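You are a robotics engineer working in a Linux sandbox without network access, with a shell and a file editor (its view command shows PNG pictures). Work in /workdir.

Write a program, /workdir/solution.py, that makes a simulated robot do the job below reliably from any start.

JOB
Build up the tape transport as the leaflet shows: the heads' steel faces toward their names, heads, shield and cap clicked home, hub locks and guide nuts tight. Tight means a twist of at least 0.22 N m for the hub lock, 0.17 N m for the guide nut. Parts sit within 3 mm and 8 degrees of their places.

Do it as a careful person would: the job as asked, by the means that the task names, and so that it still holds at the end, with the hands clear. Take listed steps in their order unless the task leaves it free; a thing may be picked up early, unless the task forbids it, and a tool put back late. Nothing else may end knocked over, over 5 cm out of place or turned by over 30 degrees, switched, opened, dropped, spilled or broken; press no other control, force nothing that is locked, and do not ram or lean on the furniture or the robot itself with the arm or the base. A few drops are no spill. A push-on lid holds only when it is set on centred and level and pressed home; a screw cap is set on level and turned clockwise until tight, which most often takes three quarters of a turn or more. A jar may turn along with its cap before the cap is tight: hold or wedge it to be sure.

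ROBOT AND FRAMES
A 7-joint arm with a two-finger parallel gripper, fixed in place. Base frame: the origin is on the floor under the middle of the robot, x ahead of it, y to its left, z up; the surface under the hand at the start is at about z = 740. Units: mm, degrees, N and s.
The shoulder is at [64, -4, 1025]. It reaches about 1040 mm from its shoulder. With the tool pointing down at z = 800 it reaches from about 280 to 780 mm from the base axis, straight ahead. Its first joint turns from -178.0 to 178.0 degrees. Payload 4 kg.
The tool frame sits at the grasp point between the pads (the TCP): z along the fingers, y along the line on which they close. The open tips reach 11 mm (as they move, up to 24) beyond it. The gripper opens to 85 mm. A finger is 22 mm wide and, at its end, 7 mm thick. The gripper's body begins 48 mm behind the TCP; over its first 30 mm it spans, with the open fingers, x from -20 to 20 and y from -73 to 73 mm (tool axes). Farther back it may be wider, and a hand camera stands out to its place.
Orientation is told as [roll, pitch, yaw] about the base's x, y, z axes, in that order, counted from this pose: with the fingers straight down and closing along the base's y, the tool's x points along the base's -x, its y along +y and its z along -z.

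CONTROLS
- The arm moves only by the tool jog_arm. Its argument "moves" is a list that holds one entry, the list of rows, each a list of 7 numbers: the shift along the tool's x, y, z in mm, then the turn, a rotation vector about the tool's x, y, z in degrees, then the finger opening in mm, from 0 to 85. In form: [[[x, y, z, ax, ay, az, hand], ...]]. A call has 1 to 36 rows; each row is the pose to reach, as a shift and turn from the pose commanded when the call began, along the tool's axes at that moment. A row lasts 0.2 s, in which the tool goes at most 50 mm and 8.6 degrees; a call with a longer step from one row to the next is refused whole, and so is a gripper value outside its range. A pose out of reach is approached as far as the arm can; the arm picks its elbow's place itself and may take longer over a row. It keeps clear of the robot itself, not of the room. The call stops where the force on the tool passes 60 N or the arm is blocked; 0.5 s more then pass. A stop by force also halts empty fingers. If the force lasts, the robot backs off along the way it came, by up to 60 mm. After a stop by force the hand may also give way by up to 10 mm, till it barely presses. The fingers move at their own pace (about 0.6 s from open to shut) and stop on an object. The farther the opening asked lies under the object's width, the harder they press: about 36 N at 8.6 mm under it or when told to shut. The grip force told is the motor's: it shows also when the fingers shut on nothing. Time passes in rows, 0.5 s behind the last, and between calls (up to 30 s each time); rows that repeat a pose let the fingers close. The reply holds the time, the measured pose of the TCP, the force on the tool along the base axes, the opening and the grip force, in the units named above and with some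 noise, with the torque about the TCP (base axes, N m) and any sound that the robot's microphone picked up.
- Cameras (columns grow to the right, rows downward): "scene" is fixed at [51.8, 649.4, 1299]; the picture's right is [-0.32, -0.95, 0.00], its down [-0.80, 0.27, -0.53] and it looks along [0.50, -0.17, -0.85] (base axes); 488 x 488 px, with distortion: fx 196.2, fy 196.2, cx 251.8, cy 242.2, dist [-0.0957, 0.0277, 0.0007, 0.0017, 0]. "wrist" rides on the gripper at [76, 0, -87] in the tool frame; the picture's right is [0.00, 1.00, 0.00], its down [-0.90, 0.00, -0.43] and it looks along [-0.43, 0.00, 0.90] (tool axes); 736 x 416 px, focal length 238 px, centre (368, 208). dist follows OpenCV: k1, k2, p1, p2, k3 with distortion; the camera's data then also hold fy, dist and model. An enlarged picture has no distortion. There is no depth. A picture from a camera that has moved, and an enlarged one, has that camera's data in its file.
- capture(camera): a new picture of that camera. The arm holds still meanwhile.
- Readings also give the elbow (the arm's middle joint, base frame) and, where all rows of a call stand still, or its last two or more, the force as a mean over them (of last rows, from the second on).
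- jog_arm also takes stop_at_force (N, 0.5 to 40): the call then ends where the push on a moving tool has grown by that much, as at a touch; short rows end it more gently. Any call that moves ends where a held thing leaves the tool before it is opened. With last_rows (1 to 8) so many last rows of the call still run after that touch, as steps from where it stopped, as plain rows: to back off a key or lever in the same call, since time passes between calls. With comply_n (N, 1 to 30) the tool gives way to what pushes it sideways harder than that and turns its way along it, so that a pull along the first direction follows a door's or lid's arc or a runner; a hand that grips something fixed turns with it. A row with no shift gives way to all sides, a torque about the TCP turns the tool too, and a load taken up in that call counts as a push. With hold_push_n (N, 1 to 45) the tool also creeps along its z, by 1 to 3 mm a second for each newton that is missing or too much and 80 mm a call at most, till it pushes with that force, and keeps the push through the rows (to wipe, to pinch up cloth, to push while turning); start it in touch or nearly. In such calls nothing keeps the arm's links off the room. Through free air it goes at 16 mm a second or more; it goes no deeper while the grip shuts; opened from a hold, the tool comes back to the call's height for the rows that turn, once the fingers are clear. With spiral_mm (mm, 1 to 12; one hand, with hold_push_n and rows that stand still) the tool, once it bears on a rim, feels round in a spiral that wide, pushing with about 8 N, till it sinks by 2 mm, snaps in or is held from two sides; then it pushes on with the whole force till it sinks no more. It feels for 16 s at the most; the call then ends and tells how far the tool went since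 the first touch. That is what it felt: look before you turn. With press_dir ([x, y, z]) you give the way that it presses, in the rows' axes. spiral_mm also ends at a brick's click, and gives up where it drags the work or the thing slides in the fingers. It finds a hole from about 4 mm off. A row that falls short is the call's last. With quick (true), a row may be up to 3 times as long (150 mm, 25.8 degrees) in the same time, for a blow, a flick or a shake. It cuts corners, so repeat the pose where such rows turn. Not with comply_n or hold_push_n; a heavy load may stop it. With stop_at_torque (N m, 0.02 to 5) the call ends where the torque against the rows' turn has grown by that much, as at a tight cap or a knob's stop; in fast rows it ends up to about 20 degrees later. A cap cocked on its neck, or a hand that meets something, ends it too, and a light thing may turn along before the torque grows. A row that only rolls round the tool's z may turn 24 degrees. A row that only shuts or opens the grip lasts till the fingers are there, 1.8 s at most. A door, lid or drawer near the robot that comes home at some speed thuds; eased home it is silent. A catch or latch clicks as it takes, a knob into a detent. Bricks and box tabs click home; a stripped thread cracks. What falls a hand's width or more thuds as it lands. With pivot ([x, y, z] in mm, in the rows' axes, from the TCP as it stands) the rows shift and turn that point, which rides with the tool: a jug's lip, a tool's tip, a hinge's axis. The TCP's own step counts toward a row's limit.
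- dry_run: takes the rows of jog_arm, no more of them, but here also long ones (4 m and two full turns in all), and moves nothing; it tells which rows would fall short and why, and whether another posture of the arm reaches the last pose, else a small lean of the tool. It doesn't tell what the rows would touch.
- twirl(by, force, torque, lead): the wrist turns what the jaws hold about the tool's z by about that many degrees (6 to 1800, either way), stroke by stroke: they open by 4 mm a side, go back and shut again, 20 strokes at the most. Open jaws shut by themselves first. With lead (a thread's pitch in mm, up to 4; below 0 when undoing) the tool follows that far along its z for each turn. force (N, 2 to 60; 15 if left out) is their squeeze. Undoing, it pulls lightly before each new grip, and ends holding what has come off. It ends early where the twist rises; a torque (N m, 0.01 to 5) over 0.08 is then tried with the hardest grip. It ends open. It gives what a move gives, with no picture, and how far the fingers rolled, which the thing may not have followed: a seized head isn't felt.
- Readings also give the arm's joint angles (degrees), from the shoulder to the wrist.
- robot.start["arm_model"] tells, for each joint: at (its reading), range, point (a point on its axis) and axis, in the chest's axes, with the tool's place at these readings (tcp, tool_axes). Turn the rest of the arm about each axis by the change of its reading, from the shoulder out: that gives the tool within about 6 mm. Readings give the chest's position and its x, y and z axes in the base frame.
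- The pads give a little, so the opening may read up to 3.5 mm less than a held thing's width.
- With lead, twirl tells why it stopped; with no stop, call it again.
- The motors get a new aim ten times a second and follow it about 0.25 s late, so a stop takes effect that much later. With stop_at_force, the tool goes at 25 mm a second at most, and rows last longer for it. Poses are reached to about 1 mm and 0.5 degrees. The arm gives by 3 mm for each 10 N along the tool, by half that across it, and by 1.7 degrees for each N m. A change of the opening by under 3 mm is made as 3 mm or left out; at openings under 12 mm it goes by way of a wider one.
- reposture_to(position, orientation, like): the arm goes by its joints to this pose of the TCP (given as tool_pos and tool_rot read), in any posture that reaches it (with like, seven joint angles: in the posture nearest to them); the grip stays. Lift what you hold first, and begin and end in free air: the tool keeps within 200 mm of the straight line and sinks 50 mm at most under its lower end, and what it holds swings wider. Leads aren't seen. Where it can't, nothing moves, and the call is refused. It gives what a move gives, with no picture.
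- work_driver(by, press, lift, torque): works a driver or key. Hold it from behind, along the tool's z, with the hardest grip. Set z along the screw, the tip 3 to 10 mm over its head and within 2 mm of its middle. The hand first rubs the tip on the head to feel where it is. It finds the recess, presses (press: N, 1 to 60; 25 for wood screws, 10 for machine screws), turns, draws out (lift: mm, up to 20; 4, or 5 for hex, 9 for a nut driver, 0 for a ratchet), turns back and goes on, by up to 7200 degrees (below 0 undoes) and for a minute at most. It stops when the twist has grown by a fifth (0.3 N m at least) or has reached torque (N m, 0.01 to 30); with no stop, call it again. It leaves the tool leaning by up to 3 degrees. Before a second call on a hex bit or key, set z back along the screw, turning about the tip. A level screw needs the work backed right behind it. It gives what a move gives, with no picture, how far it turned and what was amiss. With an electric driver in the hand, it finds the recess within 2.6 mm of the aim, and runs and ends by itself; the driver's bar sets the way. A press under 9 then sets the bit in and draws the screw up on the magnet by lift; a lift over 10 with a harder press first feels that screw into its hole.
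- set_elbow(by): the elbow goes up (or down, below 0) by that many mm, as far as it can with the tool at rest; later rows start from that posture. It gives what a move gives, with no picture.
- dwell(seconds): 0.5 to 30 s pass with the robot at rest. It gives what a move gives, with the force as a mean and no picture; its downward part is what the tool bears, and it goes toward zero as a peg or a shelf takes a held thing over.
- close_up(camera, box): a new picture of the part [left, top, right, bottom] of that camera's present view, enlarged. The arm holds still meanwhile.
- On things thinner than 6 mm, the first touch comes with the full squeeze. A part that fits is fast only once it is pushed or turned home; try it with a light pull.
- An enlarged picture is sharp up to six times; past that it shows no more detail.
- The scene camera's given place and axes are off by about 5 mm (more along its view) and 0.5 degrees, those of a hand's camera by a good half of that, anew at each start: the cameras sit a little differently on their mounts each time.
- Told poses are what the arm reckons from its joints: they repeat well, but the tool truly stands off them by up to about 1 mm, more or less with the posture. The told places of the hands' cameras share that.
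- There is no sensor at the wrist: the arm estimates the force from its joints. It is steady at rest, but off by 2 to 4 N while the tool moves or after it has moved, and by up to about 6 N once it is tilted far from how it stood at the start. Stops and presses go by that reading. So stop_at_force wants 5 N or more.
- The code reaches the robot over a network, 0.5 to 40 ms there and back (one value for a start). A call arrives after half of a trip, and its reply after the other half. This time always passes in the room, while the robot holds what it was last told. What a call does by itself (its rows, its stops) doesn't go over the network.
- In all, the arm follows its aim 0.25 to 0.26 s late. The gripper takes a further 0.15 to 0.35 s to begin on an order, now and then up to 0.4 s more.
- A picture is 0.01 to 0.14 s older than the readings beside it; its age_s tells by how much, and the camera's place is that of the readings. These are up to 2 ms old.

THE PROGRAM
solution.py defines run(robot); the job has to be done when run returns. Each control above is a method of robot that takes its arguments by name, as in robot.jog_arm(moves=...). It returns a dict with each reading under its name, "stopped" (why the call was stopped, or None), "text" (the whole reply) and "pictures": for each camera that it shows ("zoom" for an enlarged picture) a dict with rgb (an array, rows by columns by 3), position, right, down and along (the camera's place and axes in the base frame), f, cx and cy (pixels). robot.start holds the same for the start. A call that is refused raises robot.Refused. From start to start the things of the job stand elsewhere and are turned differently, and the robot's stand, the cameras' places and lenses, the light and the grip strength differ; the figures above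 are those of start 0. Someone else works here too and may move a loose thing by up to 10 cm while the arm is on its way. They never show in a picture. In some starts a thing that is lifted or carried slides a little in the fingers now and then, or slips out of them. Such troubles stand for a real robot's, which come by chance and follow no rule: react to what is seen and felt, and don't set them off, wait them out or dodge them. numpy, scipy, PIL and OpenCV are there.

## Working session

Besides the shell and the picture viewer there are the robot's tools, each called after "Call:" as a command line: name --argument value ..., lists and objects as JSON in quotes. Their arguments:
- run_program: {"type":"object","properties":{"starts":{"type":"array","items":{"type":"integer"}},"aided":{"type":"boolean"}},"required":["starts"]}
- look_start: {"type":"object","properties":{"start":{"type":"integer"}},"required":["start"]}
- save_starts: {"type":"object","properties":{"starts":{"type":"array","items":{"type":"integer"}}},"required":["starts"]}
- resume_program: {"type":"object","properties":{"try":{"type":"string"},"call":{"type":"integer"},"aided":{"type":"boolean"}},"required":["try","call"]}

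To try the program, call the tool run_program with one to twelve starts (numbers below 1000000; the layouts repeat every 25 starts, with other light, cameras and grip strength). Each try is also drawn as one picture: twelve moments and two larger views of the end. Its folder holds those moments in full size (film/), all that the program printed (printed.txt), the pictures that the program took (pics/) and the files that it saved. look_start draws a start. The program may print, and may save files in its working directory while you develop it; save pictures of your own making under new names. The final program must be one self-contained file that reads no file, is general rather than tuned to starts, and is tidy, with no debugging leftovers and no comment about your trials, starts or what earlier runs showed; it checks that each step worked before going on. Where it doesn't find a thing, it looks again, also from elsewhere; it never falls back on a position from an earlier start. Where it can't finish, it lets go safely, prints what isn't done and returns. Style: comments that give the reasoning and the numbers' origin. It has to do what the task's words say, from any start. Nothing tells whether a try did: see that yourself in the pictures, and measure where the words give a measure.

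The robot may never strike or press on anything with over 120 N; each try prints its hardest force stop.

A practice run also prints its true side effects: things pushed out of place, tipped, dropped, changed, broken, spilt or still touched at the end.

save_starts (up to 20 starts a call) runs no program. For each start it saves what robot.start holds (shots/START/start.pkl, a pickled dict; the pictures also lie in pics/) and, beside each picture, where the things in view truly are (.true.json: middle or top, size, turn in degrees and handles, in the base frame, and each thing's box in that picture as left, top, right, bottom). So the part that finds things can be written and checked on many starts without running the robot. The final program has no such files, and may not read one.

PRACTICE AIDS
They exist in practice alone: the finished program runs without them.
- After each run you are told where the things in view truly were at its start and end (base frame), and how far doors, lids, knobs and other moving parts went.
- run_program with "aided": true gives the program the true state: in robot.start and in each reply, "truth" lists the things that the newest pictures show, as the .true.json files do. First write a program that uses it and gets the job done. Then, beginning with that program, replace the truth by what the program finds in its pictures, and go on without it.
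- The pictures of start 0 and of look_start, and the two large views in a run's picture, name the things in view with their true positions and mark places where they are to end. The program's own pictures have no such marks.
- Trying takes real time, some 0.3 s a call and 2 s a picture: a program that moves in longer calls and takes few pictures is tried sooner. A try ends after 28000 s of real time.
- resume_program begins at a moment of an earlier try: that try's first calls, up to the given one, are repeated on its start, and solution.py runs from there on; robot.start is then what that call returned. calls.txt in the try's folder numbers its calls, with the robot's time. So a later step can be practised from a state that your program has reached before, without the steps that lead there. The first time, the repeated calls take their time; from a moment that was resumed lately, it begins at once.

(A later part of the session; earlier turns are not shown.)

Call:
run_program --starts '[14,18,30,31,32,33,34,35,36,37,38,29]'

```text
start 14: the program ran to its end; ended at 1773 s after 643 calls; force stops 0; side effects: none; picture: runs/045_start14/film.png
truly, at the start (base frame, mm): transport deck middle [334.0, -349.0, 794.0], turned -135.0 degrees; reel table middle [622.0, -276.0, 758.0], turned -135.0 degrees; hub adaptor middle [747.0, -188.0, 763.0], turned 176.0 degrees; guide flange middle [546.0, -228.0, 752.0], turned -135.0 degrees; guide flange middle [638.0, -42.0, 752.0], turned -133.0 degrees; guide sleeve middle [602.0, -73.0, 756.0], turned 38.0 degrees; reel table middle [262.0, -636.0, 758.0], turned -135.0 degrees; hub adaptor middle [149.0, -861.0, 755.0], turned 142.0 degrees; guide flange middle [360.0, -650.0, 744.0], turned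 -36.0 degrees; guide flange middle [-18.0, -689.0, 744.0], turned -152.0 degrees; guide sleeve middle [131.0, -602.0, 756.0], turned 61.0 degrees; pinch roller middle [229.0, -799.0, 748.0], turned -135.0 degrees; hub lock middle [690.0, -71.0, 753.0], turned -75.0 degrees; guide nut middle [523.0, -171.0, 754.0], turned 85.0 degrees; hub lock middle [175.0, -711.0, 756.0], turned 163.0 degrees; guide nut middle [253.0, -744.0, 751.0], turned -167.0 degrees
truly, at the end (base frame, mm): transport deck middle [334.0, -350.0, 794.0], turned -135.0 degrees; reel table middle [451.0, -326.0, 801.0], turned -150.0 degrees; hub adaptor middle [451.0, -326.0, 812.0], turned 146.0 degrees; reel table middle [310.0, -467.0, 801.0], turned -120.0 degrees; hub adaptor middle [310.0, -467.0, 812.0], turned 112.0 degrees; guide flange middle [194.0, -419.0, 796.0], turned 24.0 degrees; guide flange middle [194.0, -419.0, 820.0], turned -138.0 degrees; pinch roller middle [210.0, -341.0, 801.0], turned -60.0 degrees; hub lock middle [451.0, -326.0, 835.0], turned 179.0 degrees; guide nut middle [403.0, -210.0, 830.0], turned 51.0 degrees; hub lock middle [310.0, -467.0, 835.0], turned 165.0 degrees; guide nut middle [194.0, -419.0, 830.0], turned -129.0 degrees; black erase head middle [348.0, -291.0, 803.0], turned -135.0 degrees; red record head middle [319.0, -321.0, 803.0], turned -135.0 degrees; green play head middle [289.0, -351.0, 803.0], turned -135.0 degrees; head shield middle [320.0, -321.0, 828.0], turned -135.0 degrees
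All parts are fitted.

start 18: the program ran to its end; ended at 1766 s after 641 calls; force stops 0; side effects: none; picture: runs/045_start18/film.png
truly, at the start (base frame, mm): transport deck middle [400.0, 354.0, 794.0], turned 43.0 degrees; reel table middle [276.0, 622.0, 758.0], turned -45.0 degrees; hub adaptor middle [114.0, 694.0, 763.0], turned -155.0 degrees; guide flange middle [228.0, 546.0, 752.0], turned -45.0 degrees; guide flange middle [69.0, 604.0, 752.0], turned -145.0 degrees; guide sleeve middle [5.0, 592.0, 756.0], turned 10.0 degrees; reel table middle [636.0, 262.0, 758.0], turned -45.0 degrees; hub adaptor middle [801.0, 235.0, 759.0], turned -41.0 degrees; guide flange middle [409.0, 112.0, 750.0], turned 108.0 degrees; guide flange middle [629.0, 146.0, 752.0], turned 84.0 degrees; pinch roller middle [648.0, 84.0, 756.0], turned 141.0 degrees; hub lock middle [150.0, 518.0, 756.0], turned -169.0 degrees; guide nut middle [158.0, 772.0, 753.0], turned 7.0 degrees; hub lock middle [754.0, 137.0, 756.0], turned 25.0 degrees; guide nut middle [738.0, 300.0, 746.0], turned 138.0 degrees; black erase head middle [184.0, 605.0, 758.0], turned 29.0 degrees
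truly, at the end (base frame, mm): transport deck middle [400.0, 354.0, 794.0], turned 43.0 degrees; reel table middle [282.0, 335.0, 801.0], turned -62.0 degrees; hub adaptor middle [282.0, 334.0, 812.0], turned 162.0 degrees; guide flange middle [325.0, 217.0, 820.0], turned -78.0 degrees; guide flange middle [543.0, 417.0, 820.0], turned 167.0 degrees; reel table middle [430.0, 470.0, 801.0], turned -18.0 degrees; hub adaptor middle [430.0, 470.0, 812.0], turned -43.0 degrees; guide flange middle [325.0, 217.0, 796.0], turned 132.0 degrees; guide flange middle [543.0, 417.0, 796.0], turned 111.0 degrees; guide sleeve middle [325.0, 217.0, 808.0], turned -90.0 degrees; pinch roller middle [525.0, 340.0, 801.0], turned 124.0 degrees; hub lock middle [282.0, 335.0, 835.0], turned 160.0 degrees; guide nut middle [543.0, 417.0, 830.0], turned -165.0 degrees; hub lock middle [429.0, 470.0, 835.0], turned 43.0 degrees; guide nut middle [325.0, 217.0, 830.0], turned -156.0 degrees; head shield middle [413.0, 325.0, 828.0], turned 42.0 degrees
Setback: the hand was stopped on its way
Setback: the hand was stopped on its way
All parts are fitted.

start 30: the program ran to its end; ended at 1907 s after 712 calls; force stops 0; side effects: none; picture: runs/045_start30/film.png
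truly, at the start (base frame, mm): transport deck middle [452.0, 344.0, 791.0], turned -128.0 degrees; reel table middle [346.0, 552.0, 758.0], turned -45.0 degrees; hub adaptor middle [266.0, 650.0, 763.0], turned -58.0 degrees; guide flange middle [304.0, 464.0, 752.0], turned 148.0 degrees; guide flange middle [216.0, 507.0, 752.0], turned -84.0 degrees; guide sleeve middle [207.0, 438.0, 756.0], turned 127.0 degrees; reel table middle [707.0, 191.0, 758.0], turned -45.0 degrees; hub adaptor middle [790.0, 108.0, 763.0], turned -45.0 degrees; guide flange middle [754.0, 294.0, 744.0], turned -138.0 degrees; guide flange middle [723.0, 52.0, 752.0], turned 6.0 degrees; guide sleeve middle [901.0, 136.0, 748.0], turned -120.0 degrees; pinch roller middle [757.0, -77.0, 748.0], turned -37.0 degrees; hub lock middle [177.0, 614.0, 756.0], turned -107.0 degrees; guide nut middle [108.0, 581.0, 753.0], turned -64.0 degrees; hub lock middle [822.0, -37.0, 748.0], turned -84.0 degrees; guide nut middle [665.0, 29.0, 754.0], turned -45.0 degrees
truly, at the end (base frame, mm): transport deck middle [454.0, 345.0, 791.0], turned -128.0 degrees; reel table middle [445.0, 226.0, 800.0], turned -68.0 degrees; hub adaptor middle [445.0, 226.0, 811.0], turned -97.0 degrees; guide flange middle [505.0, 493.0, 790.0], turned 141.0 degrees; guide flange middle [324.0, 259.0, 796.0], turned -106.0 degrees; guide sleeve middle [505.0, 493.0, 802.0], turned 133.0 degrees; reel table middle [567.0, 384.0, 795.0], turned -23.0 degrees; hub adaptor middle [568.0, 384.0, 806.0], turned -23.0 degrees; guide flange middle [505.0, 493.0, 814.0], turned -100.0 degrees; guide flange middle [324.0, 259.0, 820.0], turned 58.0 degrees; guide sleeve middle [324.0, 258.0, 808.0], turned -23.0 degrees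; pinch roller middle [330.0, 338.0, 800.0], turned -45.0 degrees; hub lock middle [568.0, 384.0, 829.0], turned -167.0 degrees; guide nut middle [505.0, 493.0, 824.0], turned -155.0 degrees; hub lock middle [445.0, 226.0, 834.0], turned -16.0 degrees; guide nut middle [324.0, 259.0, 831.0], turned -14.0 degrees
Setback: the record head is not on its seat
All parts are fitted.

start 31: the program ran to its end; ended at 1788 s after 627 calls; force stops 0; side effects: none; picture: runs/045_start31/film.png
truly, at the start (base frame, mm): transport deck middle [495.0, 269.0, 794.0], turned -45.0 degrees; reel table middle [382.0, 516.0, 758.0], turned -45.0 degrees; hub adaptor middle [300.0, 630.0, 763.0], turned 83.0 degrees; guide flange middle [334.0, 440.0, 752.0], turned -45.0 degrees; guide flange middle [284.0, 489.0, 752.0], turned -45.0 degrees; guide sleeve middle [268.0, 424.0, 756.0], turned -45.0 degrees; reel table middle [742.0, 156.0, 758.0], turned -45.0 degrees; hub adaptor middle [889.0, 42.0, 763.0], turned -42.0 degrees; guide flange middle [520.0, -3.0, 749.0], turned -52.0 degrees; guide flange middle [864.0, 181.0, 744.0], turned -180.0 degrees; guide sleeve middle [824.0, -51.0, 750.0], turned 52.0 degrees; pinch roller middle [749.0, 22.0, 756.0], turned 37.0 degrees; hub lock middle [203.0, 545.0, 756.0], turned 132.0 degrees; guide nut middle [161.0, 567.0, 752.0], turned 49.0 degrees; hub lock middle [798.0, -133.0, 748.0], turned 20.0 degrees; guide nut middle [703.0, 65.0, 754.0], turned -142.0 degrees
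truly, at the end (base frame, mm): transport deck middle [495.0, 269.0, 794.0], turned -45.0 degrees; reel table middle [471.0, 386.0, 801.0], turned -60.0 degrees; hub adaptor middle [471.0, 386.0, 812.0], turned 53.0 degrees; guide flange middle [355.0, 338.0, 820.0], turned -60.0 degrees; reel table middle [613.0, 245.0, 801.0], turned -30.0 degrees; hub adaptor middle [613.0, 245.0, 812.0], turned 33.0 degrees; guide flange middle [565.0, 129.0, 796.0], turned -82.0 degrees; guide flange middle [565.0, 129.0, 820.0], turned 121.0 degrees; pinch roller middle [487.0, 145.0, 801.0], turned 52.0 degrees; hub lock middle [471.0, 386.0, 835.0], turned 95.0 degrees; guide nut middle [355.0, 338.0, 830.0], turned -15.0 degrees; hub lock middle [613.0, 245.0, 835.0], turned 52.0 degrees; guide nut middle [565.0, 129.0, 830.0], turned -145.0 degrees; head shield middle [467.0, 255.0, 828.0], turned -45.0 degrees; roller cap middle [487.0, 145.0, 816.0], turned -124.0 degrees; green bench mat middle [492.0, 265.0, 749.0], turned -45.0 degrees
All parts are fitted.

start 32: the program ran to its end; ended at 1823 s after 626 calls; force stops 0; side effects: none; picture: runs/045_start32/film.png
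truly, at the start (base frame, mm): transport deck middle [424.0, 410.0, 794.0], turned -45.0 degrees; reel table middle [311.0, 658.0, 758.0], turned -45.0 degrees; hub adaptor middle [225.0, 770.0, 763.0], turned 6.0 degrees; guide flange middle [108.0, 764.0, 744.0], turned -126.0 degrees; guide flange middle [213.0, 631.0, 752.0], turned -45.0 degrees; guide sleeve middle [180.0, 559.0, 756.0], turned -87.0 degrees; reel table middle [672.0, 297.0, 758.0], turned -45.0 degrees; hub adaptor middle [839.0, 218.0, 762.0], turned -143.0 degrees; guide flange middle [757.0, 374.0, 744.0], turned 67.0 degrees; guide flange middle [743.0, 236.0, 752.0], turned -135.0 degrees; guide sleeve middle [784.0, 109.0, 748.0], turned -108.0 degrees; pinch roller middle [747.0, 33.0, 748.0], turned -80.0 degrees; hub lock middle [189.0, 677.0, 756.0], turned 138.0 degrees; guide nut middle [126.0, 658.0, 754.0], turned -20.0 degrees; hub lock middle [694.0, 168.0, 756.0], turned 104.0 degrees; guide nut middle [671.0, 57.0, 754.0], turned -156.0 degrees
truly, at the end (base frame, mm): transport deck middle [424.0, 411.0, 794.0], turned -45.0 degrees; reel table middle [401.0, 528.0, 801.0], turned -60.0 degrees; hub adaptor middle [401.0, 528.0, 812.0], turned -9.0 degrees; reel table middle [542.0, 386.0, 801.0], turned -30.0 degrees; hub adaptor middle [542.0, 386.0, 812.0], turned -70.0 degrees; guide flange middle [494.0, 270.0, 820.0], turned 22.0 degrees; guide flange middle [494.0, 270.0, 796.0], turned -136.0 degrees; guide sleeve middle [494.0, 271.0, 808.0], turned -93.0 degrees; pinch roller middle [416.0, 286.0, 801.0], turned -32.0 degrees; hub lock middle [400.0, 528.0, 835.0], turned 110.0 degrees; guide nut middle [284.0, 480.0, 830.0], turned -65.0 degrees; hub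 lock middle [542.0, 386.0, 835.0], turned 118.0 degrees; guide nut middle [494.0, 271.0, 830.0], turned -146.0 degrees; black erase head middle [366.0, 425.0, 804.0], turned -46.0 degrees; head shield middle [396.0, 396.0, 828.0], turned -45.0 degrees; roller cap middle [416.0, 286.0, 816.0], turned 127.0 degrees
Setback: the hand was stopped on its way
Setback: the hand was stopped on its way
All parts are fitted.

start 33: the program ran to its end; ended at 1864 s after 679 calls; force stops 0; side effects: none; picture: runs/045_start33/film.png
truly, at the start (base frame, mm): transport deck middle [495.0, 269.0, 794.0], turned -45.0 degrees; reel table middle [382.0, 516.0, 758.0], turned -45.0 degrees; hub adaptor middle [267.0, 652.0, 763.0], turned 124.0 degrees; guide flange middle [321.0, 400.0, 752.0], turned 97.0 degrees; guide flange middle [284.0, 489.0, 752.0], turned -45.0 degrees; guide sleeve middle [209.0, 594.0, 756.0], turned -22.0 degrees; reel table middle [742.0, 156.0, 758.0], turned -45.0 degrees; hub adaptor middle [819.0, -119.0, 755.0], turned -131.0 degrees; guide flange middle [740.0, -149.0, 744.0], turned -133.0 degrees; guide flange middle [969.0, 44.0, 744.0], turned -154.0 degrees; guide sleeve middle [906.0, 65.0, 756.0], turned -153.0 degrees; pinch roller middle [649.0, 23.0, 756.0], turned -139.0 degrees; hub lock middle [230.0, 548.0, 756.0], turned -45.0 degrees; guide nut middle [220.0, 475.0, 754.0], turned -45.0 degrees; hub lock middle [815.0, 84.0, 756.0], turned -158.0 degrees; guide nut middle [862.0, -42.0, 746.0], turned 52.0 degrees
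truly, at the end (base frame, mm): transport deck middle [495.0, 269.0, 794.0], turned -45.0 degrees; reel table middle [471.0, 386.0, 801.0], turned -119.0 degrees; hub adaptor middle [472.0, 386.0, 812.0], turned 94.0 degrees; guide flange middle [356.0, 339.0, 796.0], turned 30.0 degrees; guide flange middle [355.0, 339.0, 820.0], turned -60.0 degrees; reel table middle [613.0, 245.0, 801.0], turned -30.0 degrees; hub adaptor middle [613.0, 245.0, 812.0], turned -72.0 degrees; guide flange middle [565.0, 129.0, 796.0], turned -102.0 degrees; guide flange middle [565.0, 129.0, 820.0], turned -88.0 degrees; guide sleeve middle [356.0, 338.0, 808.0], turned -168.0 degrees; pinch roller middle [487.0, 145.0, 801.0], turned -124.0 degrees; hub lock middle [471.0, 386.0, 835.0], turned -91.0 degrees; guide nut middle [355.0, 338.0, 830.0], turned -91.0 degrees; hub lock middle [613.0, 245.0, 835.0], turned -140.0 degrees; guide nut middle [565.0, 129.0, 830.0], turned 92.0 degrees; black erase head middle [437.0, 283.0, 804.0], turned -45.0 degrees
Setback: the hand was stopped on its way
Setback: the reel table is not on its seat
Setback: the reel table is not where it was
Setback: the reel table is not where it was
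Setback: the guide flange slipped out
Setback: the guide sleeve did not lie right between the fingers
Setback: the guide sleeve is not where it was
All parts are fitted.

start 34: the program ran to its end; ended at 1843 s after 662 calls; force stops 0; side effects: none; picture: runs/045_start34/film.png
truly, at the start (base frame, mm): transport deck middle [423.0, 417.0, 794.0], turned 53.0 degrees; reel table middle [320.0, 684.0, 758.0], turned 106.0 degrees; hub adaptor middle [193.0, 776.0, 763.0], turned -45.0 degrees; guide flange middle [213.0, 593.0, 752.0], turned 139.0 degrees; guide flange middle [173.0, 626.0, 752.0], turned 120.0 degrees; guide sleeve middle [19.0, 727.0, 750.0], turned -136.0 degrees; reel table middle [636.0, 332.0, 758.0], turned -45.0 degrees; hub adaptor middle [844.0, 260.0, 755.0], turned 131.0 degrees; guide flange middle [611.0, 40.0, 751.0], turned -16.0 degrees; guide flange middle [708.0, 133.0, 750.0], turned -143.0 degrees; guide sleeve middle [611.0, 248.0, 756.0], turned -65.0 degrees; pinch roller middle [648.0, 203.0, 756.0], turned -168.0 degrees; hub lock middle [84.0, 725.0, 756.0], turned -23.0 degrees; guide nut middle [109.0, 639.0, 754.0], turned -15.0 degrees; hub lock middle [692.0, 277.0, 756.0], turned -28.0 degrees; guide nut middle [703.0, 54.0, 746.0], turned 122.0 degrees
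truly, at the end (base frame, mm): transport deck middle [423.0, 417.0, 794.0], turned 53.0 degrees; reel table middle [310.0, 377.0, 801.0], turned 144.0 degrees; hub adaptor middle [311.0, 376.0, 812.0], turned -127.0 degrees; guide flange middle [552.0, 506.0, 796.0], turned 116.0 degrees; guide flange middle [552.0, 506.0, 820.0], turned 98.0 degrees; guide sleeve middle [551.0, 506.0, 808.0], turned 26.0 degrees; reel table middle [430.0, 537.0, 801.0], turned -22.0 degrees; hub adaptor middle [430.0, 537.0, 812.0], turned 139.0 degrees; guide flange middle [375.0, 269.0, 796.0], turned 62.0 degrees; guide flange middle [374.0, 269.0, 820.0], turned 12.0 degrees; guide sleeve middle [375.0, 269.0, 808.0], turned -58.0 degrees; pinch roller middle [548.0, 427.0, 801.0], turned -174.0 degrees; hub lock middle [430.0, 537.0, 835.0], turned -76.0 degrees; guide nut middle [552.0, 506.0, 830.0], turned -69.0 degrees; hub lock middle [310.0, 377.0, 835.0], turned -21.0 degrees; guide nut middle [375.0, 269.0, 830.0], turned 140.0 degrees
Setback: the hub lock has moved
Setback: the hub lock is not where it was
All parts are fitted.

start 35: the program ran to its end; ended at 1848 s after 675 calls; force stops 0; side effects: none; picture: runs/045_start35/film.png
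truly, at the start (base frame, mm): transport deck middle [389.0, 375.0, 794.0], turned -45.0 degrees; reel table middle [276.0, 622.0, 758.0], turned -45.0 degrees; hub adaptor middle [193.0, 705.0, 763.0], turned -45.0 degrees; guide flange middle [183.0, 489.0, 752.0], turned 52.0 degrees; guide flange middle [218.0, 570.0, 752.0], turned -41.0 degrees; guide sleeve middle [25.0, 605.0, 756.0], turned -154.0 degrees; reel table middle [690.0, 315.0, 756.0], turned 54.0 degrees; hub adaptor middle [774.0, 215.0, 762.0], turned 14.0 degrees; guide flange middle [563.0, 180.0, 752.0], turned 155.0 degrees; guide flange middle [668.0, -20.0, 744.0], turned -144.0 degrees; guide sleeve middle [549.0, 114.0, 756.0], turned -24.0 degrees; pinch roller middle [821.0, 117.0, 748.0], turned 19.0 degrees; hub lock middle [93.0, 653.0, 756.0], turned -125.0 degrees; guide nut middle [141.0, 561.0, 754.0], turned 49.0 degrees; hub lock middle [629.0, 239.0, 756.0], turned 52.0 degrees; guide nut middle [625.0, 140.0, 754.0], turned -66.0 degrees
truly, at the end (base frame, mm): transport deck middle [389.0, 375.0, 794.0], turned -45.0 degrees; reel table middle [365.0, 492.0, 801.0], turned -60.0 degrees; hub adaptor middle [365.0, 493.0, 812.0], turned -60.0 degrees; guide flange middle [249.0, 445.0, 796.0], turned 22.0 degrees; guide flange middle [249.0, 445.0, 820.0], turned -55.0 degrees; reel table middle [506.0, 351.0, 801.0], turned 69.0 degrees; hub adaptor middle [507.0, 351.0, 812.0], turned -29.0 degrees; guide flange middle [458.0, 236.0, 796.0], turned 167.0 degrees; guide flange middle [459.0, 235.0, 820.0], turned -113.0 degrees; guide sleeve middle [458.0, 235.0, 808.0], turned -8.0 degrees; pinch roller middle [380.0, 251.0, 801.0], turned 94.0 degrees; hub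 lock middle [365.0, 492.0, 835.0], turned -166.0 degrees; guide nut middle [249.0, 444.0, 830.0], turned 11.0 degrees; hub lock middle [506.0, 351.0, 835.0], turned 53.0 degrees; guide nut middle [458.0, 235.0, 830.0], turned -69.0 degrees; head shield middle [361.0, 361.0, 828.0], turned 135.0 degrees
Setback: the hand was stopped on its way
  return _methods._mean(a, axis=axis, dtype=dtype,
  ret = ret.dtype.type(ret / rcount)
Setback: row 24 steps farther than a row can; nothing moved
Setback: row 24 steps farther than a row can; nothing moved
Setback: row 24 steps farther than a row can; nothing moved
Setback: row 24 steps farther than a row can; nothing moved
Setback: the hand was stopped on its way
All parts are fitted.

start 36: the program ran to its end; ended at 1797 s after 649 calls; force stops 0; side effects: none; picture: runs/045_start36/film.png
truly, at the start (base frame, mm): transport deck middle [416.0, 344.0, 794.0], turned 44.0 degrees; reel table middle [310.0, 644.0, 758.0], turned -43.0 degrees; hub adaptor middle [193.0, 705.0, 763.0], turned -45.0 degrees; guide flange middle [221.0, 524.0, 752.0], turned 111.0 degrees; guide flange middle [161.0, 605.0, 752.0], turned 23.0 degrees; guide sleeve middle [23.0, 588.0, 756.0], turned 30.0 degrees; reel table middle [636.0, 262.0, 758.0], turned -45.0 degrees; hub adaptor middle [774.0, 113.0, 761.0], turned -139.0 degrees; guide flange middle [635.0, -55.0, 744.0], turned 123.0 degrees; guide flange middle [689.0, 179.0, 752.0], turned -9.0 degrees; guide sleeve middle [633.0, 120.0, 756.0], turned 10.0 degrees; pinch roller middle [590.0, 171.0, 756.0], turned 6.0 degrees; hub lock middle [122.0, 738.0, 754.0], turned -133.0 degrees; guide nut middle [103.0, 624.0, 754.0], turned -134.0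 degrees; hub lock middle [730.0, 21.0, 748.0], turned 157.0 degrees; guide nut middle [674.0, -10.0, 746.0], turned -10.0 degrees
truly, at the end (base frame, mm): transport deck middle [417.0, 345.0, 794.0], turned 44.0 degrees; reel table middle [299.0, 323.0, 801.0], turned -59.0 degrees; hub adaptor middle [300.0, 323.0, 812.0], turned 14.0 degrees; guide flange middle [346.0, 206.0, 796.0], turned 65.0 degrees; guide flange middle [558.0, 412.0, 820.0], turned -8.0 degrees; reel table middle [443.0, 461.0, 801.0], turned -31.0 degrees; hub adaptor middle [443.0, 462.0, 812.0], turned -52.0 degrees; guide flange middle [346.0, 206.0, 820.0], turned 152.0 degrees; guide flange middle [558.0, 412.0, 796.0], turned 20.0 degrees; guide sleeve middle [346.0, 206.0, 808.0], turned 24.0 degrees; pinch roller middle [541.0, 334.0, 801.0], turned -10.0 degrees; hub lock middle [299.0, 322.0, 835.0], turned -154.0 degrees; guide nut middle [558.0, 412.0, 830.0], turned 163.0 degrees; hub lock middle [443.0, 462.0, 835.0], turned -178.0 degrees; guide nut middle [345.0, 206.0, 830.0], turned -1.0 degrees; black erase head middle [401.0, 287.0, 804.0], turned 44.0 degrees
All parts are fitted.

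start 37: the program ran to its end; ended at 1873 s after 707 calls; force stops 0; side effects: none; picture: runs/045_start37/film.png
truly, at the start (base frame, mm): transport deck middle [528.0, 83.0, 791.0], turned 178.0 degrees; reel table middle [585.0, 395.0, 758.0], turned -90.0 degrees; hub adaptor middle [590.0, 540.0, 763.0], turned -43.0 degrees; guide flange middle [464.0, 370.0, 752.0], turned 39.0 degrees; guide flange middle [365.0, 587.0, 750.0], turned -35.0 degrees; guide sleeve middle [458.0, 430.0, 756.0], turned 84.0 degrees; reel table middle [585.0, -115.0, 758.0], turned -90.0 degrees; hub adaptor middle [646.0, -302.0, 761.0], turned -129.0 degrees; guide flange middle [715.0, -87.0, 744.0], turned -149.0 degrees; guide flange middle [506.0, -352.0, 744.0], turned -53.0 degrees; guide sleeve middle [592.0, -207.0, 756.0], turned -160.0 degrees; pinch roller middle [425.0, -347.0, 748.0], turned -146.0 degrees; hub lock middle [501.0, 488.0, 756.0], turned -140.0 degrees; guide nut middle [421.0, 469.0, 754.0], turned -162.0 degrees; hub lock middle [435.0, -193.0, 756.0], turned 17.0 degrees; guide nut middle [543.0, -200.0, 754.0], turned 98.0 degrees
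truly, at the end (base frame, mm): transport deck middle [530.0, 83.0, 791.0], turned 178.0 degrees; reel table middle [428.0, 20.0, 800.0], turned -122.0 degrees; hub adaptor middle [428.0, 19.0, 811.0], turned -15.0 degrees; guide flange middle [383.0, 137.0, 796.0], turned 7.0 degrees; guide flange middle [384.0, 137.0, 820.0], turned -179.0 degrees; reel table middle [628.0, 14.0, 795.0], turned -76.0 degrees; hub adaptor middle [629.0, 14.0, 806.0], turned -85.0 degrees; guide flange middle [679.0, 129.0, 789.0], turned -121.0 degrees; guide flange middle [680.0, 128.0, 813.0], turned 4.0 degrees; guide sleeve middle [679.0, 129.0, 801.0], turned -132.0 degrees; pinch roller middle [451.0, 179.0, 799.0], turned -43.0 degrees; hub lock middle [429.0, 20.0, 834.0], turned 143.0 degrees; guide nut middle [384.0, 137.0, 830.0], turned 166.0 degrees; hub lock middle [629.0, 14.0, 829.0], turned 22.0 degrees; guide nut middle [680.0, 129.0, 824.0], turned 100.0 degrees; head shield middle [541.0, 113.0, 825.0], turned -2.0 degrees
All parts are fitted.

start 38: the program ran to its end; ended at 1764 s after 622 calls; force stops 0; side effects: none; picture: runs/045_start38/film.png
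truly, at the start (base frame, mm): transport deck middle [520.0, 366.0, 794.0], turned -42.0 degrees; reel table middle [382.0, 587.0, 758.0], turned -45.0 degrees; hub adaptor middle [307.0, 688.0, 763.0], turned -102.0 degrees; guide flange middle [307.0, 467.0, 752.0], turned -150.0 degrees; guide flange middle [272.0, 579.0, 752.0], turned -71.0 degrees; guide sleeve middle [133.0, 598.0, 756.0], turned 152.0 degrees; reel table middle [794.0, 265.0, 758.0], turned 43.0 degrees; hub adaptor middle [825.0, 144.0, 763.0], turned -45.0 degrees; guide flange middle [657.0, 127.0, 752.0], turned -174.0 degrees; guide flange middle [914.0, 63.0, 744.0], turned 56.0 degrees; guide sleeve middle [891.0, 178.0, 752.0], turned 137.0 degrees; pinch roller middle [761.0, -24.0, 755.0], turned -178.0 degrees; hub lock middle [113.0, 553.0, 756.0], turned -57.0 degrees; guide nut middle [199.0, 647.0, 754.0], turned -165.0 degrees; hub lock middle [736.0, 178.0, 756.0], turned -15.0 degrees; guide nut middle [822.0, -40.0, 746.0], turned -16.0 degrees
truly, at the end (base frame, mm): transport deck middle [521.0, 367.0, 794.0], turned -42.0 degrees; reel table middle [491.0, 483.0, 801.0], turned -57.0 degrees; hub adaptor middle [491.0, 482.0, 812.0], turned -129.0 degrees; guide flange middle [377.0, 429.0, 796.0], turned 153.0 degrees; guide flange middle [377.0, 429.0, 820.0], turned -98.0 degrees; reel table middle [639.0, 349.0, 801.0], turned 76.0 degrees; hub adaptor middle [639.0, 349.0, 812.0], turned -30.0 degrees; guide flange middle [597.0, 231.0, 796.0], turned -171.0 degrees; guide flange middle [598.0, 230.0, 820.0], turned 29.0 degrees; guide sleeve middle [597.0, 231.0, 808.0], turned -135.0 degrees; pinch roller middle [519.0, 242.0, 801.0], turned -75.0 degrees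; hub lock middle [490.0, 483.0, 835.0], turned -115.0 degrees; guide nut middle [377.0, 428.0, 830.0], turned 149.0 degrees; hub lock middle [639.0, 349.0, 835.0], turned -14.0 degrees; guide nut middle [597.0, 230.0, 830.0], turned -32.0 degrees; head shield middle [493.0, 351.0, 828.0], turned -42.0 degrees
Setback: the hub adaptor has moved
Setback: the hub adaptor is not where it was
All parts are fitted.

start 29: the program ran to its end; ended at 1851 s after 652 calls; force stops 0; side effects: none; picture: runs/045_start29/film.png
truly, at the start (base frame, mm): transport deck middle [495.0, 340.0, 794.0], turned -45.0 degrees; reel table middle [382.0, 587.0, 758.0], turned -45.0 degrees; hub adaptor middle [274.0, 687.0, 763.0], turned 154.0 degrees; guide flange middle [318.0, 491.0, 752.0], turned 140.0 degrees; guide flange middle [252.0, 472.0, 752.0], turned -161.0 degrees; guide sleeve middle [184.0, 576.0, 756.0], turned 21.0 degrees; reel table middle [742.0, 226.0, 758.0], turned -45.0 degrees; hub adaptor middle [922.0, 160.0, 760.0], turned -9.0 degrees; guide flange middle [596.0, -8.0, 749.0], turned -128.0 degrees; guide flange middle [819.0, -14.0, 744.0], turned 146.0 degrees; guide sleeve middle [728.0, -2.0, 756.0], turned -30.0 degrees; pinch roller middle [817.0, 104.0, 756.0], turned -118.0 degrees; hub lock middle [157.0, 631.0, 755.0], turned 20.0 degrees; guide nut middle [284.0, 566.0, 754.0], turned -63.0 degrees; hub lock middle [673.0, 113.0, 756.0], turned 8.0 degrees; guide nut middle [768.0, 81.0, 754.0], turned -125.0 degrees
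truly, at the end (base frame, mm): transport deck middle [495.0, 340.0, 794.0], turned -45.0 degrees; reel table middle [471.0, 457.0, 801.0], turned -60.0 degrees; hub adaptor middle [471.0, 457.0, 812.0], turned 123.0 degrees; guide flange middle [355.0, 409.0, 796.0], turned 156.0 degrees; guide flange middle [355.0, 409.0, 820.0], turned -146.0 degrees; reel table middle [613.0, 316.0, 801.0], turned -29.0 degrees; hub adaptor middle [613.0, 316.0, 812.0], turned -38.0 degrees; guide flange middle [565.0, 200.0, 796.0], turned -155.0 degrees; guide flange middle [565.0, 200.0, 820.0], turned 161.0 degrees; guide sleeve middle [565.0, 200.0, 808.0], turned -17.0 degrees; pinch roller middle [487.0, 215.0, 801.0], turned -42.0 degrees; hub lock middle [471.0, 457.0, 835.0], turned -86.0 degrees; guide nut middle [355.0, 409.0, 830.0], turned -101.0 degrees; hub lock middle [613.0, 316.0, 835.0], turned 5.0 degrees; guide nut middle [565.0, 200.0, 830.0], turned -127.0 degrees; head shield middle [467.0, 326.0, 828.0], turned -45.0 degrees
Setback: the hand was stopped on its way
All parts are fitted.
```

```bash
cd /workdir; for s in 18 32 33 35 29; do echo "== $s"; grep -n -B3 -A2 "SETBACK the hand was stopped\|SETBACK row" runs/045_start$s/log.txt | cut -c1-420 | head -40; done; echo; grep -n "untangle\|stage" runs/045_*/log.txt | cut -c1-250 | head -30
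```

```text
== 18
28-  last 0.60/0.67 [-0.23 -0.21 -0.01] d013_last
29-  down [ 0.19  0.05  0.74 -0.02 -0.16 -0.23] t=197 call=85 F=[-0.9 -0.7  2.1] w=65.1 
30-  grip 50 t=198 call=86 F=[-0.7 -0.6  0.9] w=49.6  37.0
31:SETBACK the hand was stopped on its way t=201 call=88 F=[-1.4 -0.4  1.2] w=41.1 stopped in row 7: the held thing left the tool; the commanded pose is now t [179.8 629.5 899.8] heard: thud
32-  review guide flange 0.82 0.74 [ 0.33 -0.27 -0.24]
33-  review erase head 0.53 0.36 [ 0.38 -0.34 -0.23]
--
49-  last 0.67/0.78 [0.12 0.23 0.01] d021_last
50-  down [ 0.26  0.79 -0.1   0.28 -0.1   0.03] t=282 call=130 F=[-1.1 -0.5  0.8] w=64.8 
51-  grip 50 t=283 call=131 F=[-0.9 -0.4  1.1] w=49.2  31.8
52:SETBACK the hand was stopped on its way t=286 call=133 F=[-0.4  0.2 -1.2] w=40.7 stopped in row 4: the held thing left the tool; the commanded pose is now t [796.1 243.5 885.1] 
53-  review guide nut 0.75 0.74 [ 0.4  -0.06  0.61]
54-  search; lacking {} d022_search
== 32
96-  last 0.52/0.71 [ 0.16 -0.65 -0.  ] d041_last
97-  down [-0.3  -0.22 -0.06 -0.07  0.15  0.1 ] t=661 call=219 F=[-0.3 -1.7 -0.7] w=39.6 
98-  grip 24 t=662 call=220 F=[ 0.3 -1.9 -0.8] w=23.6  42.2
99:SETBACK the hand was stopped on its way t=667 call=222 F=[ 0.  -3.7 -1. ] w=15.1 stopped in row 10: the held thing left the tool; the commanded pose is now  [579.5 244.3 878.9] heard: thud
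100-  JOINTS [ 23.27  46.76   0.    56.5   -0.22  76.82 -43.52] [42.1, 51.7, 47.2, 57.7, -35.6, 83.3, -23.7] (np.float64(0.7396523343910797), 0.3030764550733344)
101-  review cap 0.65 0.64 [-0.16  0.27  0.77]
--
139-  last 0.70/0.68 [ 0.39 -1.15 -0.  ] d055_last
140-  down [ 0.09 -0.42 -0.02 -0.49 -0.4   0.16] t=856 call=301 F=[-1.7 -0.5  1.7] w=44.5 
141-  grip 29 t=857 call=302 F=[-2.4 -0.6  2.2] w=29.2  35.1
142:SETBACK the hand was stopped on its way t=864 call=304 F=[-0.6 -1.9  1.5] w=19.6 stopped in row 23: the held thing left the tool; the commanded pose is now  [645.3 149.5 916.2] heard: thud
143-  review pinch roller 0.69 0.7 [ 0.43 -0.76  0.35]
144-  review guide nut 0.69 0.86 [-0.72  0.47 -1.61]
== 33
7-  last 0.77/0.76 [-0.12 -0.03  0.  ] d003_last
8-  down [-0.15 -0.22  0.06 -0.01 -0.21  0.11] t=97 call=40 F=[ 0.8 -1.5 -1. ] w=47.2 
9-  grip 32 t=98 call=41 F=[ 1.1 -1.5 -1.1] w=30.8  30.4
10:SETBACK the hand was stopped on its way t=102 call=43 F=[ 0.2 -0.9  0.8] w=21.5 stopped in row 9: the held thing left the tool; the commanded pose is now t [471.5 385.3 895.6] 
11-  verify 0.12 [ 0.25 -0.51  1.11 -0.12 -1.01  0.  ] [0.12 0.11 0.1  0.08 0.08 0.07 0.07 0.08 0.08 0.07 0.07 0.07 0.07 0.06 0.06 0.07 0.08 0.1 ] d004_verify
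12-SETBACK the reel table is not on its seat t=111 call=49 F=[ 1.2 -0.3  0.4] w=84.8  [457.9 367.8 882.6] 
== 35
1:SETBACK the hand was stopped on its way t=6 call=2 F=[ 0.3  1.1 -3. ] w=85.1 stopped in row 19: the arm was blocked (arm near the robot's body); the com [  86.4  513.9 1071.7] stops so far: 1
2:SETBACK row 24 steps farther than a row can; nothing moved t=7 call=5 F=[ 1.2  2.1 -3.1] w=85.1  [  86.8  513.  1101.5] stops so far: 1
3:SETBACK row 24 steps farther than a row can; nothing moved t=9 call=8 F=[ 0.   0.  -2.4] w=85.1  [  86.8  513.8 1132.7] stops so far: 1
4:SETBACK row 24 steps farther than a row can; nothing moved t=11 call=11 F=[ 2.4  1.5 -2.4] w=85.1  [  87.1  513.3 1161.8] stops so far: 1
5:SETBACK row 24 steps farther than a row can; nothing moved t=14 call=14 F=[ 1.4 -0.2 -1.2] w=85.1  [  87.2  513.5 1192.6] stops so far: 1
6-  JOINTS [  44.94   24.11    0.     89.92    0.15   65.98 -140.7 ] [79.1, 30.7, 53.8, 91.2, -25.7, 71.4, -116.4] (np.float64(0.6000407669060854), 0.346607167500918)
7-deck [389.05 374.43 788.29  -0.01   0.02 -45.05] mount [ 0.63  0.91 -1.34 -0.17  0.06 -0.13] 0.69 t=71 call=47 F=[-0.4 -0.1 -1.9] w=85.1 
--
146-  last 0.72/0.70 [ 0.39 -0.58 -0.  ] d058_last
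147-  down [ 0.2  -0.99  0.46  0.18  0.46 -0.1 ] t=869 call=339 F=[ 3.   0.3 -2.2] w=39.1 
148-  grip 24 t=871 call=340 F=[ 1.1  1.1 -3. ] w=23.6  35.5
149:SETBACK the hand was stopped on its way t=874 call=342 F=[-0.7  0.5 -2.7] w=15.2 stopped in row 4: the held thing left the tool; the commanded pose is now t [194.5 625.1 881.7] stops so far: 1
150-  review guide nut 0.8 0.72 [-1.38 -0.16 -1.16]
151-  review guide flange 0.8 0.79 [-0.04  0.01 -0.38]
== 29
40-  last 0.59/0.75 [0.06 0.14 0.01] d018_last
41-  down [ 0.47 -0.27  0.67  0.11  0.08 -0.09] t=248 call=110 F=[ 2.2 -2.2  3.6] w=65.1 
42-  grip 50 t=249 call=111 F=[ 2.9 -1.2  4.2] w=49.5  35.5
43:SETBACK the hand was stopped on its way t=254 call=113 F=[ 4.1 -0.1  0.9] w=42.1 stopped in row 8: the held thing left the tool; the commanded pose is now t [758.9 269.  893.6] heard: thud
44-  search; lacking {} d019_search
45-hub adaptor inspect 2 0.74 rival 0.15 (was 0.67) [836.17 237.12 745.93] moved [-0.08 -0.2  -0.01] up [-0.11 -0.11  0.99] d020_inspect t=270 call=122 F=[4.1 0.2 0.4] w=85.0 

runs/045_start14/log.txt:2:  untangle [145.5, -19.0, 140.9, 84.0, 18.3, 76.2, -51.0] [ -3.83  16.51  -0.    82.79   5.41  74.83 -42.24]
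runs/045_start14/log.txt:3:  stage [ -3.89  20.23   0.    80.84  18.2   76.4  -51.  ] [-2.2, 20.2, 2.8, 80.9, 17.3, 76.1, -50.1] [ 523.5 -126.5 1064.9]
runs/045_start14/log.txt:4:  stage [ -3.89  24.     0.    79.    18.2   76.4  -51.  ] [-2.1, 23.9, 2.9, 79.2, 17.1, 75.9, -50.0] [ 536.5 -127.  1043.7]
runs/045_start14/log.txt:5:  stage [ -3.89  24.     0.    79.    13.65  76.55 -38.25] [-4.5, 24.0, -0.6, 79.0, 13.9, 76.6, -38.4] [ 535.7 -104.2 1037.4]
runs/045_start14/log.txt:6:  stage [ -3.89  24.     0.    79.     9.1   76.7  -25.5 ] [-4.5, 23.9, -0.8, 79.1, 9.5, 76.5, -25.7] [ 535.7  -80.2 1033. ]
runs/045_start14/log.txt:7:  stage [ -3.89  24.     0.    79.     4.55  76.85 -12.75] [-4.3, 24.1, -0.5, 78.9, 4.8, 77.0, -12.6] [ 535.8  -56.2 1030.2]
runs/045_start14/log.txt:8:  stage [-3.89 24.    0.   79.    0.   77.    0.  ] [-4.3, 23.9, -0.5, 79.2, 0.4, 76.8, -0.1] [ 536.   -33.2 1028.7]
runs/045_start30/log.txt:183:  untangle [43.0, 47.0, -32.8, 116.9, 12.2, -7.8, -148.4] [  65.88   41.3     0.    117.7  -112.18   24.39  -33.11]
runs/045_start30/log.txt:184:  stage [  65.71   26.2     0.     96.66    7.5     7.8  -148.6 ] [64.9, 26.2, -0.7, 96.5, 7.6, 8.0, -148.5] [ 346.9  622.  1031. ]
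runs/045_start30/log.txt:185:  stage [  65.71   24.      0.     79.      7.5     7.8  -148.6 ] [66.2, 23.9, 0.9, 78.8, 3.8, 8.2, -145.0] [ 380.4  696.6 1229.6]
runs/045_start30/log.txt:186:  stage [  65.71   24.      0.     79.      5.62   25.1  -111.45] [65.4, 24.0, -0.2, 78.8, 5.3, 25.4, -111.1] [ 368.5  651.7 1148. ]
runs/045_start30/log.txt:187:  stage [ 65.71  24.     0.    79.     3.75  42.4  -74.3 ] [65.0, 24.0, -0.6, 79.0, 3.7, 42.3, -74.2] [ 341.5  589.7 1084.3]
runs/045_start30/log.txt:188:  stage [ 65.71  24.     0.    79.     1.88  59.7  -37.15] [63.7, 24.3, -2.7, 78.5, 3.0, 60.3, -37.9] [ 302.1  515.6 1043.3]
runs/045_start30/log.txt:189:  stage [65.71 24.    0.   79.    0.   77.    0.  ] [64.6, 24.2, -1.4, 78.8, 0.5, 77.3, -0.3] [ 256.8  434.5 1028.7]
runs/045_start36/log.txt:152:  untangle [49.9, 64.5, 8.4, 27.3, 1.8, 117.6, -9.7] [ 48.26  64.64   0.    27.02   8.18 117.82 -12.22]
runs/045_start36/log.txt:153:  stage [ 48.28  44.29   0.    53.01   1.9  117.8   -9.7 ] [49.2, 43.8, 2.5, 53.6, 0.9, 117.3, -8.4] [ 351.2  312.4 1033.8]
runs/045_start36/log.txt:154:  stage [ 48.28  24.     0.    79.     1.9  117.8   -9.7 ] [56.1, 23.8, 12.2, 79.7, 0.1, 117.3, -4.7] [ 249.3  199.5 1103.3]
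runs/045_start36/log.txt:155:  stage [ 48.28  24.     0.    79.     1.42 107.6   -7.27] [47.7, 24.0, -0.7, 78.9, 1.8, 107.6, -7.4] [ 278.7  233.9 1072.5]
runs/045_start36/log.txt:156:  stage [48.28 24.    0.   79.    0.95 97.4  -4.85] [47.2, 24.0, -1.5, 79.0, 1.4, 97.2, -5.1] [ 310.   272.8 1048.2]
runs/045_start36/log.txt:157:  stage [48.28 24.    0.   79.    0.48 87.2  -2.42] [46.7, 24.3, -2.3, 78.7, 1.4, 87.5, -3.2] [ 343.8  313.8 1033.3]
runs/045_start36/log.txt:158:  stage [48.28 24.    0.   79.    0.   77.    0.  ] [47.6, 24.1, -0.8, 78.8, 0.5, 77.2, -0.4] [ 377.9  356.4 1029.1]
runs/045_start36/log.txt:271:  untangle [79.4, 84.0, 126.4, 118.3, -64.9, 117.5, -175.6] [ 35.76  17.46   0.   116.9    0.74  45.74 100.72]
runs/045_start36/log.txt:272:  stage [  35.65   20.57    0.     97.79  -64.5   117.6  -175.6 ] [35.3, 20.6, -0.1, 98.3, -64.5, 117.5, -175.3] [ 112.4  342.6 1232.6]
runs/045_start36/log.txt:273:  stage [  35.65   24.      0.     79.    -64.5   117.6  -175.6 ] [35.4, 24.0, -0.1, 79.2, -64.5, 117.7, -175.4] [ 168.9  382.1 1255.7]
runs/045_start36/log.txt:274:  stage [  35.65   24.      0.     79.    -48.38  107.45 -131.7 ] [34.5, 24.2, -1.7, 78.7, -47.8, 107.3, -132.2] [ 210.1  379.5 1168.4]
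runs/045_start36/log.txt:275:  stage [ 35.65  24.     0.    79.   -32.25  97.3  -87.8 ] [35.2, 24.1, -0.5, 78.8, -32.0, 97.4, -87.7] [ 274.4  355.4 1094.4]
runs/045_start36/log.txt:276:  stage [ 35.65  24.     0.    79.   -16.12  87.15 -43.9 ] [35.2, 24.1, -0.8, 78.8, -15.7, 87.2, -44.2] [ 355.7  318.4 1046.1]
runs/045_start36/log.txt:277:  stage [35.65 24.    0.   79.    0.   77.    0.  ] [35.2, 24.0, -0.1, 78.9, -0.2, 77.0, 0.3] [ 448.7  278.2 1029.3]
```

```bash
cd /workdir; head -16 runs/045_start35/calls.txt | cut -c1-400; ls runs/045_start35 | head -20; ls runs/045_start35/pics | head; echo; sed -n '262,272p;278,282p' runs/045_start36/log.txt | cut -c1-300; echo; sed -n '147,152p;159,163p' runs/045_start36/log.txt | cut -c1-300; echo; sed -n '176,183p;190,200p' runs/045_start30/log.txt | cut -c1-300; grep -c JOINTS runs/045_*/log.txt
```

```text
1 0.1 s capture
2 5.6 s jog_arm
3 6.8 s jog_arm
4 6.8 s capture
5 9.0 s jog_arm
6 9.1 s capture
7 11.2 s jog_arm
8 11.3 s capture
9 13.5 s jog_arm
10 13.5 s capture
11 15.7 s jog_arm
12 15.7 s capture
13 19.0 s jog_arm
14 19.1 s close_up
15 21.3 s jog_arm
16 21.4 s close_up
calls.txt
d001_survey.jpg
d001_survey.pkl
d002_inspect.jpg
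d002_inspect.pkl
d003_last.jpg
d003_last.pkl
d004_hold.jpg
d004_hold.pkl
d005_locate.jpg
d005_locate.pkl
d006_verify.jpg
d006_verify.pkl
d007_inspect.jpg
d007_inspect.pkl
d008_last.jpg
d008_last.pkl
d009_hold.jpg
d009_hold.pkl
d010_locate.jpg
000_scene.json
000_scene.png
000_wrist.json
000_wrist.png
001_scene.json
001_scene.png
005_scene.json
005_scene.png
008_scene.json
008_scene.png

  close [-0.34  0.31  0.48] [ 0.33  0.34 -0.14]
  put left 6.2 [-0.06 -0.2   6.18] t=1232 call=536 F=[ 0.8 -0.4 -2. ] w=24.4 stopped in row 11: the force on the tool changed by as much as was asked; t 
  put left 6.2 [-0.06 -0.2   6.18] t=1234 call=537 F=[ 0.9 -0.5 -1.8] w=24.4 stopped in row 5: the force on the tool changed by as much as was asked; th 
  verify 0.79 [ 0.13 -0.12  6.4  -1.98  0.97  0.  ] [0.7  0.79 0.78 0.78 0.77] d104_verify
  locate 0.73 [-0.01 -0.19 -0.01 -0.01 -0.   -0.01] d105_locate
  down [-0.04  0.04 -0.07  0.33 -0.18 -0.25] t=1254 call=549 F=[ 0.7  1.1 -2. ] w=36.3 
  screw [-0.35  0.96 30.99] t=1320 call=550 F=[-0.6  0.9 -2.6] w=37.3  fingers rolled: 940.0 | strokes: 6
  screw [ 0.09  0.12 31.08] t=1379 call=551 F=[ 0.2  0.3 -2.9] w=36.1  fingers rolled: 720.0 | strokes: 5
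  screw [-0.27  0.61 29.29] t=1433 call=552 F=[ 0.4  0.5 -2.7] w=36.3 the twist at the wrist rose to the torque asked for fingers rolled: 529.0 | strokes: 5
  untangle [79.4, 84.0, 126.4, 118.3, -64.9, 117.5, -175.6] [ 35.76  17.46   0.   116.9    0.74  45.74 100.72]
  stage [  35.65   20.57    0.     97.79  -64.5   117.6  -175.6 ] [35.3, 20.6, -0.1, 98.3, -64.5, 117.5, -175.3] [ 112.4  342.6 1232.6]
  verify 0.77 [ 0.46  0.02  0.47 -1.23 -1.84  0.  ] [0.77 0.77 0.77 0.31 0.35] d106_verify
  DONE t=1467 call=565 F=[-0.9 -0.9 -2.2] w=85.1  0.0 12:23:17 {}
guide nut inspect 2 0.74 rival 0.00 (was 0.77) [104.67 623.64 748.22] moved [ 0.05 -0.16  0.01] up [-0.  0.  1.] d107_inspect t=1476 call=569 F=[ 0.7 -1.8 -2. ] w=85.1 
  plan c=0.6 lean 0/0 t=24.5 open=39.5 to deck hold [  0.     0.    26.89   0.   180.     0.  ]
  last 0.75/0.73 [0.18 0.16 0.  ] d108_last

play head inspect 2 0.66 rival 0.50 (was 0.73) [259.77 608.79 757.92] moved [ 0.42 -0.09  0.02] up [1. 0. 0.] d058_inspect t=833 call=321 F=[-0.8  2.3 -1.5] w=85.1 
  plan c=7.2 lean 60/30 t=24 open=39 to deck hold [  2.    -1.    31.45 173.87  -0.   -46.59]
  last 0.76/0.75 [-0.64  0.97  0.  ] d059_last
  down [-0.45  0.15 -0.86  0.02  0.   -0.37] t=844 call=325 F=[-1.5 -1.5 -4.6] w=39.6 
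  grip 24 t=847 call=326 F=[-1.2 -1.6 -4.9] w=23.7  32.7
  untangle [49.9, 64.5, 8.4, 27.3, 1.8, 117.6, -9.7] [ 48.26  64.64   0.    27.02   8.18 117.82 -12.22]
  hold 0.84 [-0.26  0.26 -0.  ] [-0.01  0.33  0.08] d060_hold t=865 call=337 F=[-0.3  4.1 -2. ] w=23.7 
  locate 0.66 [ 0.02  0.28 -0.02  0.01  0.01  0.03] d061_locate
  close [ 0.25  0.32 -0.18] [ 0.07  0.19 -0.26]
  put left 6.8 [0.15 1.51 6.82] t=869 call=340 F=[-1.6  2.9 -0.9] w=23.7 stopped in row 8: the force on the tool changed by as much as was asked; th 
  put left 6.7 [0.45 1.81 6.72] t=871 call=341 F=[ 0.2  0.6 -0.7] w=23.7 stopped in row 7: the force on the tool changed by as much as was asked; th 

  DONE t=911 call=369 F=[ 0.6 -0.1 -1.2] w=85.1  0.2 12:14:05 {}
play head inspect 2 0.68 rival 0.48 (was 0.51) [163.82 561.98 757.89] moved [-1.25  0.68 -0.03] up [ 1.  0. -0.] d069_inspect t=920 call=373 F=[0.4 0.8 0.4] w=85.1 
  plan c=12.3 lean 38/53 t=24 open=39 to rack hold [ -8.73   1.    29.87   0.   127.5    0.  ]
  JOINTS [  65.97   39.28    0.    117.63 -108.     23.61  -37.88] [29.1, 56.9, -57.7, 116.4, -68.8, -19.9, -60.0] (np.float64(0.8576045385603138), 0.2103616954700639)
  last 0.88/0.86 [-0.45 -0.36 -0.01] d070_last
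  down [-0.49 -0.55  0.16  0.04  0.16 -0.17] t=943 call=379 F=[ 2.6 -0.2  0.8] w=38.7 
  grip 24 t=945 call=380 F=[2.2 0.5 1.2] w=23.7  38.2
  untangle [43.0, 47.0, -32.8, 116.9, 12.2, -7.8, -148.4] [  65.88   41.3     0.    117.7  -112.18   24.39  -33.11]
  hold 0.77 [-0.46 -0.11  0.  ] [-0.   -1.49  0.06] d071_hold t=968 call=390 F=[-0.8 -1.1 -0.5] w=23.7 
  locate 0.53 [-1.04 -0.19  0.   -0.    0.    0.05] d072_locate
  close [-0.13 -0.04  0.  ] [ 0.17 -0.18  0.19]
  put left 4.9 [0.87 0.35 4.87] t=974 call=395 F=[-2.8 -2.   2.1] w=23.7 stopped in row 8: the force on the tool changed by as much as was asked; th 
  put left -0.3 [ 0.47 -0.15 -0.33] t=975 call=396 F=[ 1.  -1.8  2.4] w=23.7  
  verify 0.81 [-0.52 -0.49 -1.93 -4.12 -0.09  0.15] [0.81 0.8  0.55 0.33] d073_verify
  plan c=0.6 lean 4/1 t=24 open=39 to deck hold [  0.     1.    25.42   0.   180.     0.  ]
  last 0.60/0.58 [ 0.11 -1.64 -0.  ] d074_last
  down [ 0.11 -0.28  0.92 -0.09  0.1   0.02] t=996 call=406 F=[0.3 1.1 1.1] w=38.7 
  grip 24 t=997 call=407 F=[0.  0.3 3.2] w=23.7  34.6
  hold 0.78 [-0.08 -0.18  0.  ] [-0.03 -0.18  0.06] d075_hold t=1003 call=410 F=[-0.9  2.4 -0.9] w=23.7 
runs/045_start14/log.txt:9
runs/045_start18/log.txt:4
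runs/045_start29/log.txt:6
runs/045_start30/log.txt:7
runs/045_start31/log.txt:6
runs/045_start32/log.txt:7
runs/045_start33/log.txt:8
runs/045_start34/log.txt:6
runs/045_start35/log.txt:4
runs/045_start36/log.txt:3
runs/045_start37/log.txt:10
runs/045_start38/log.txt:3
```

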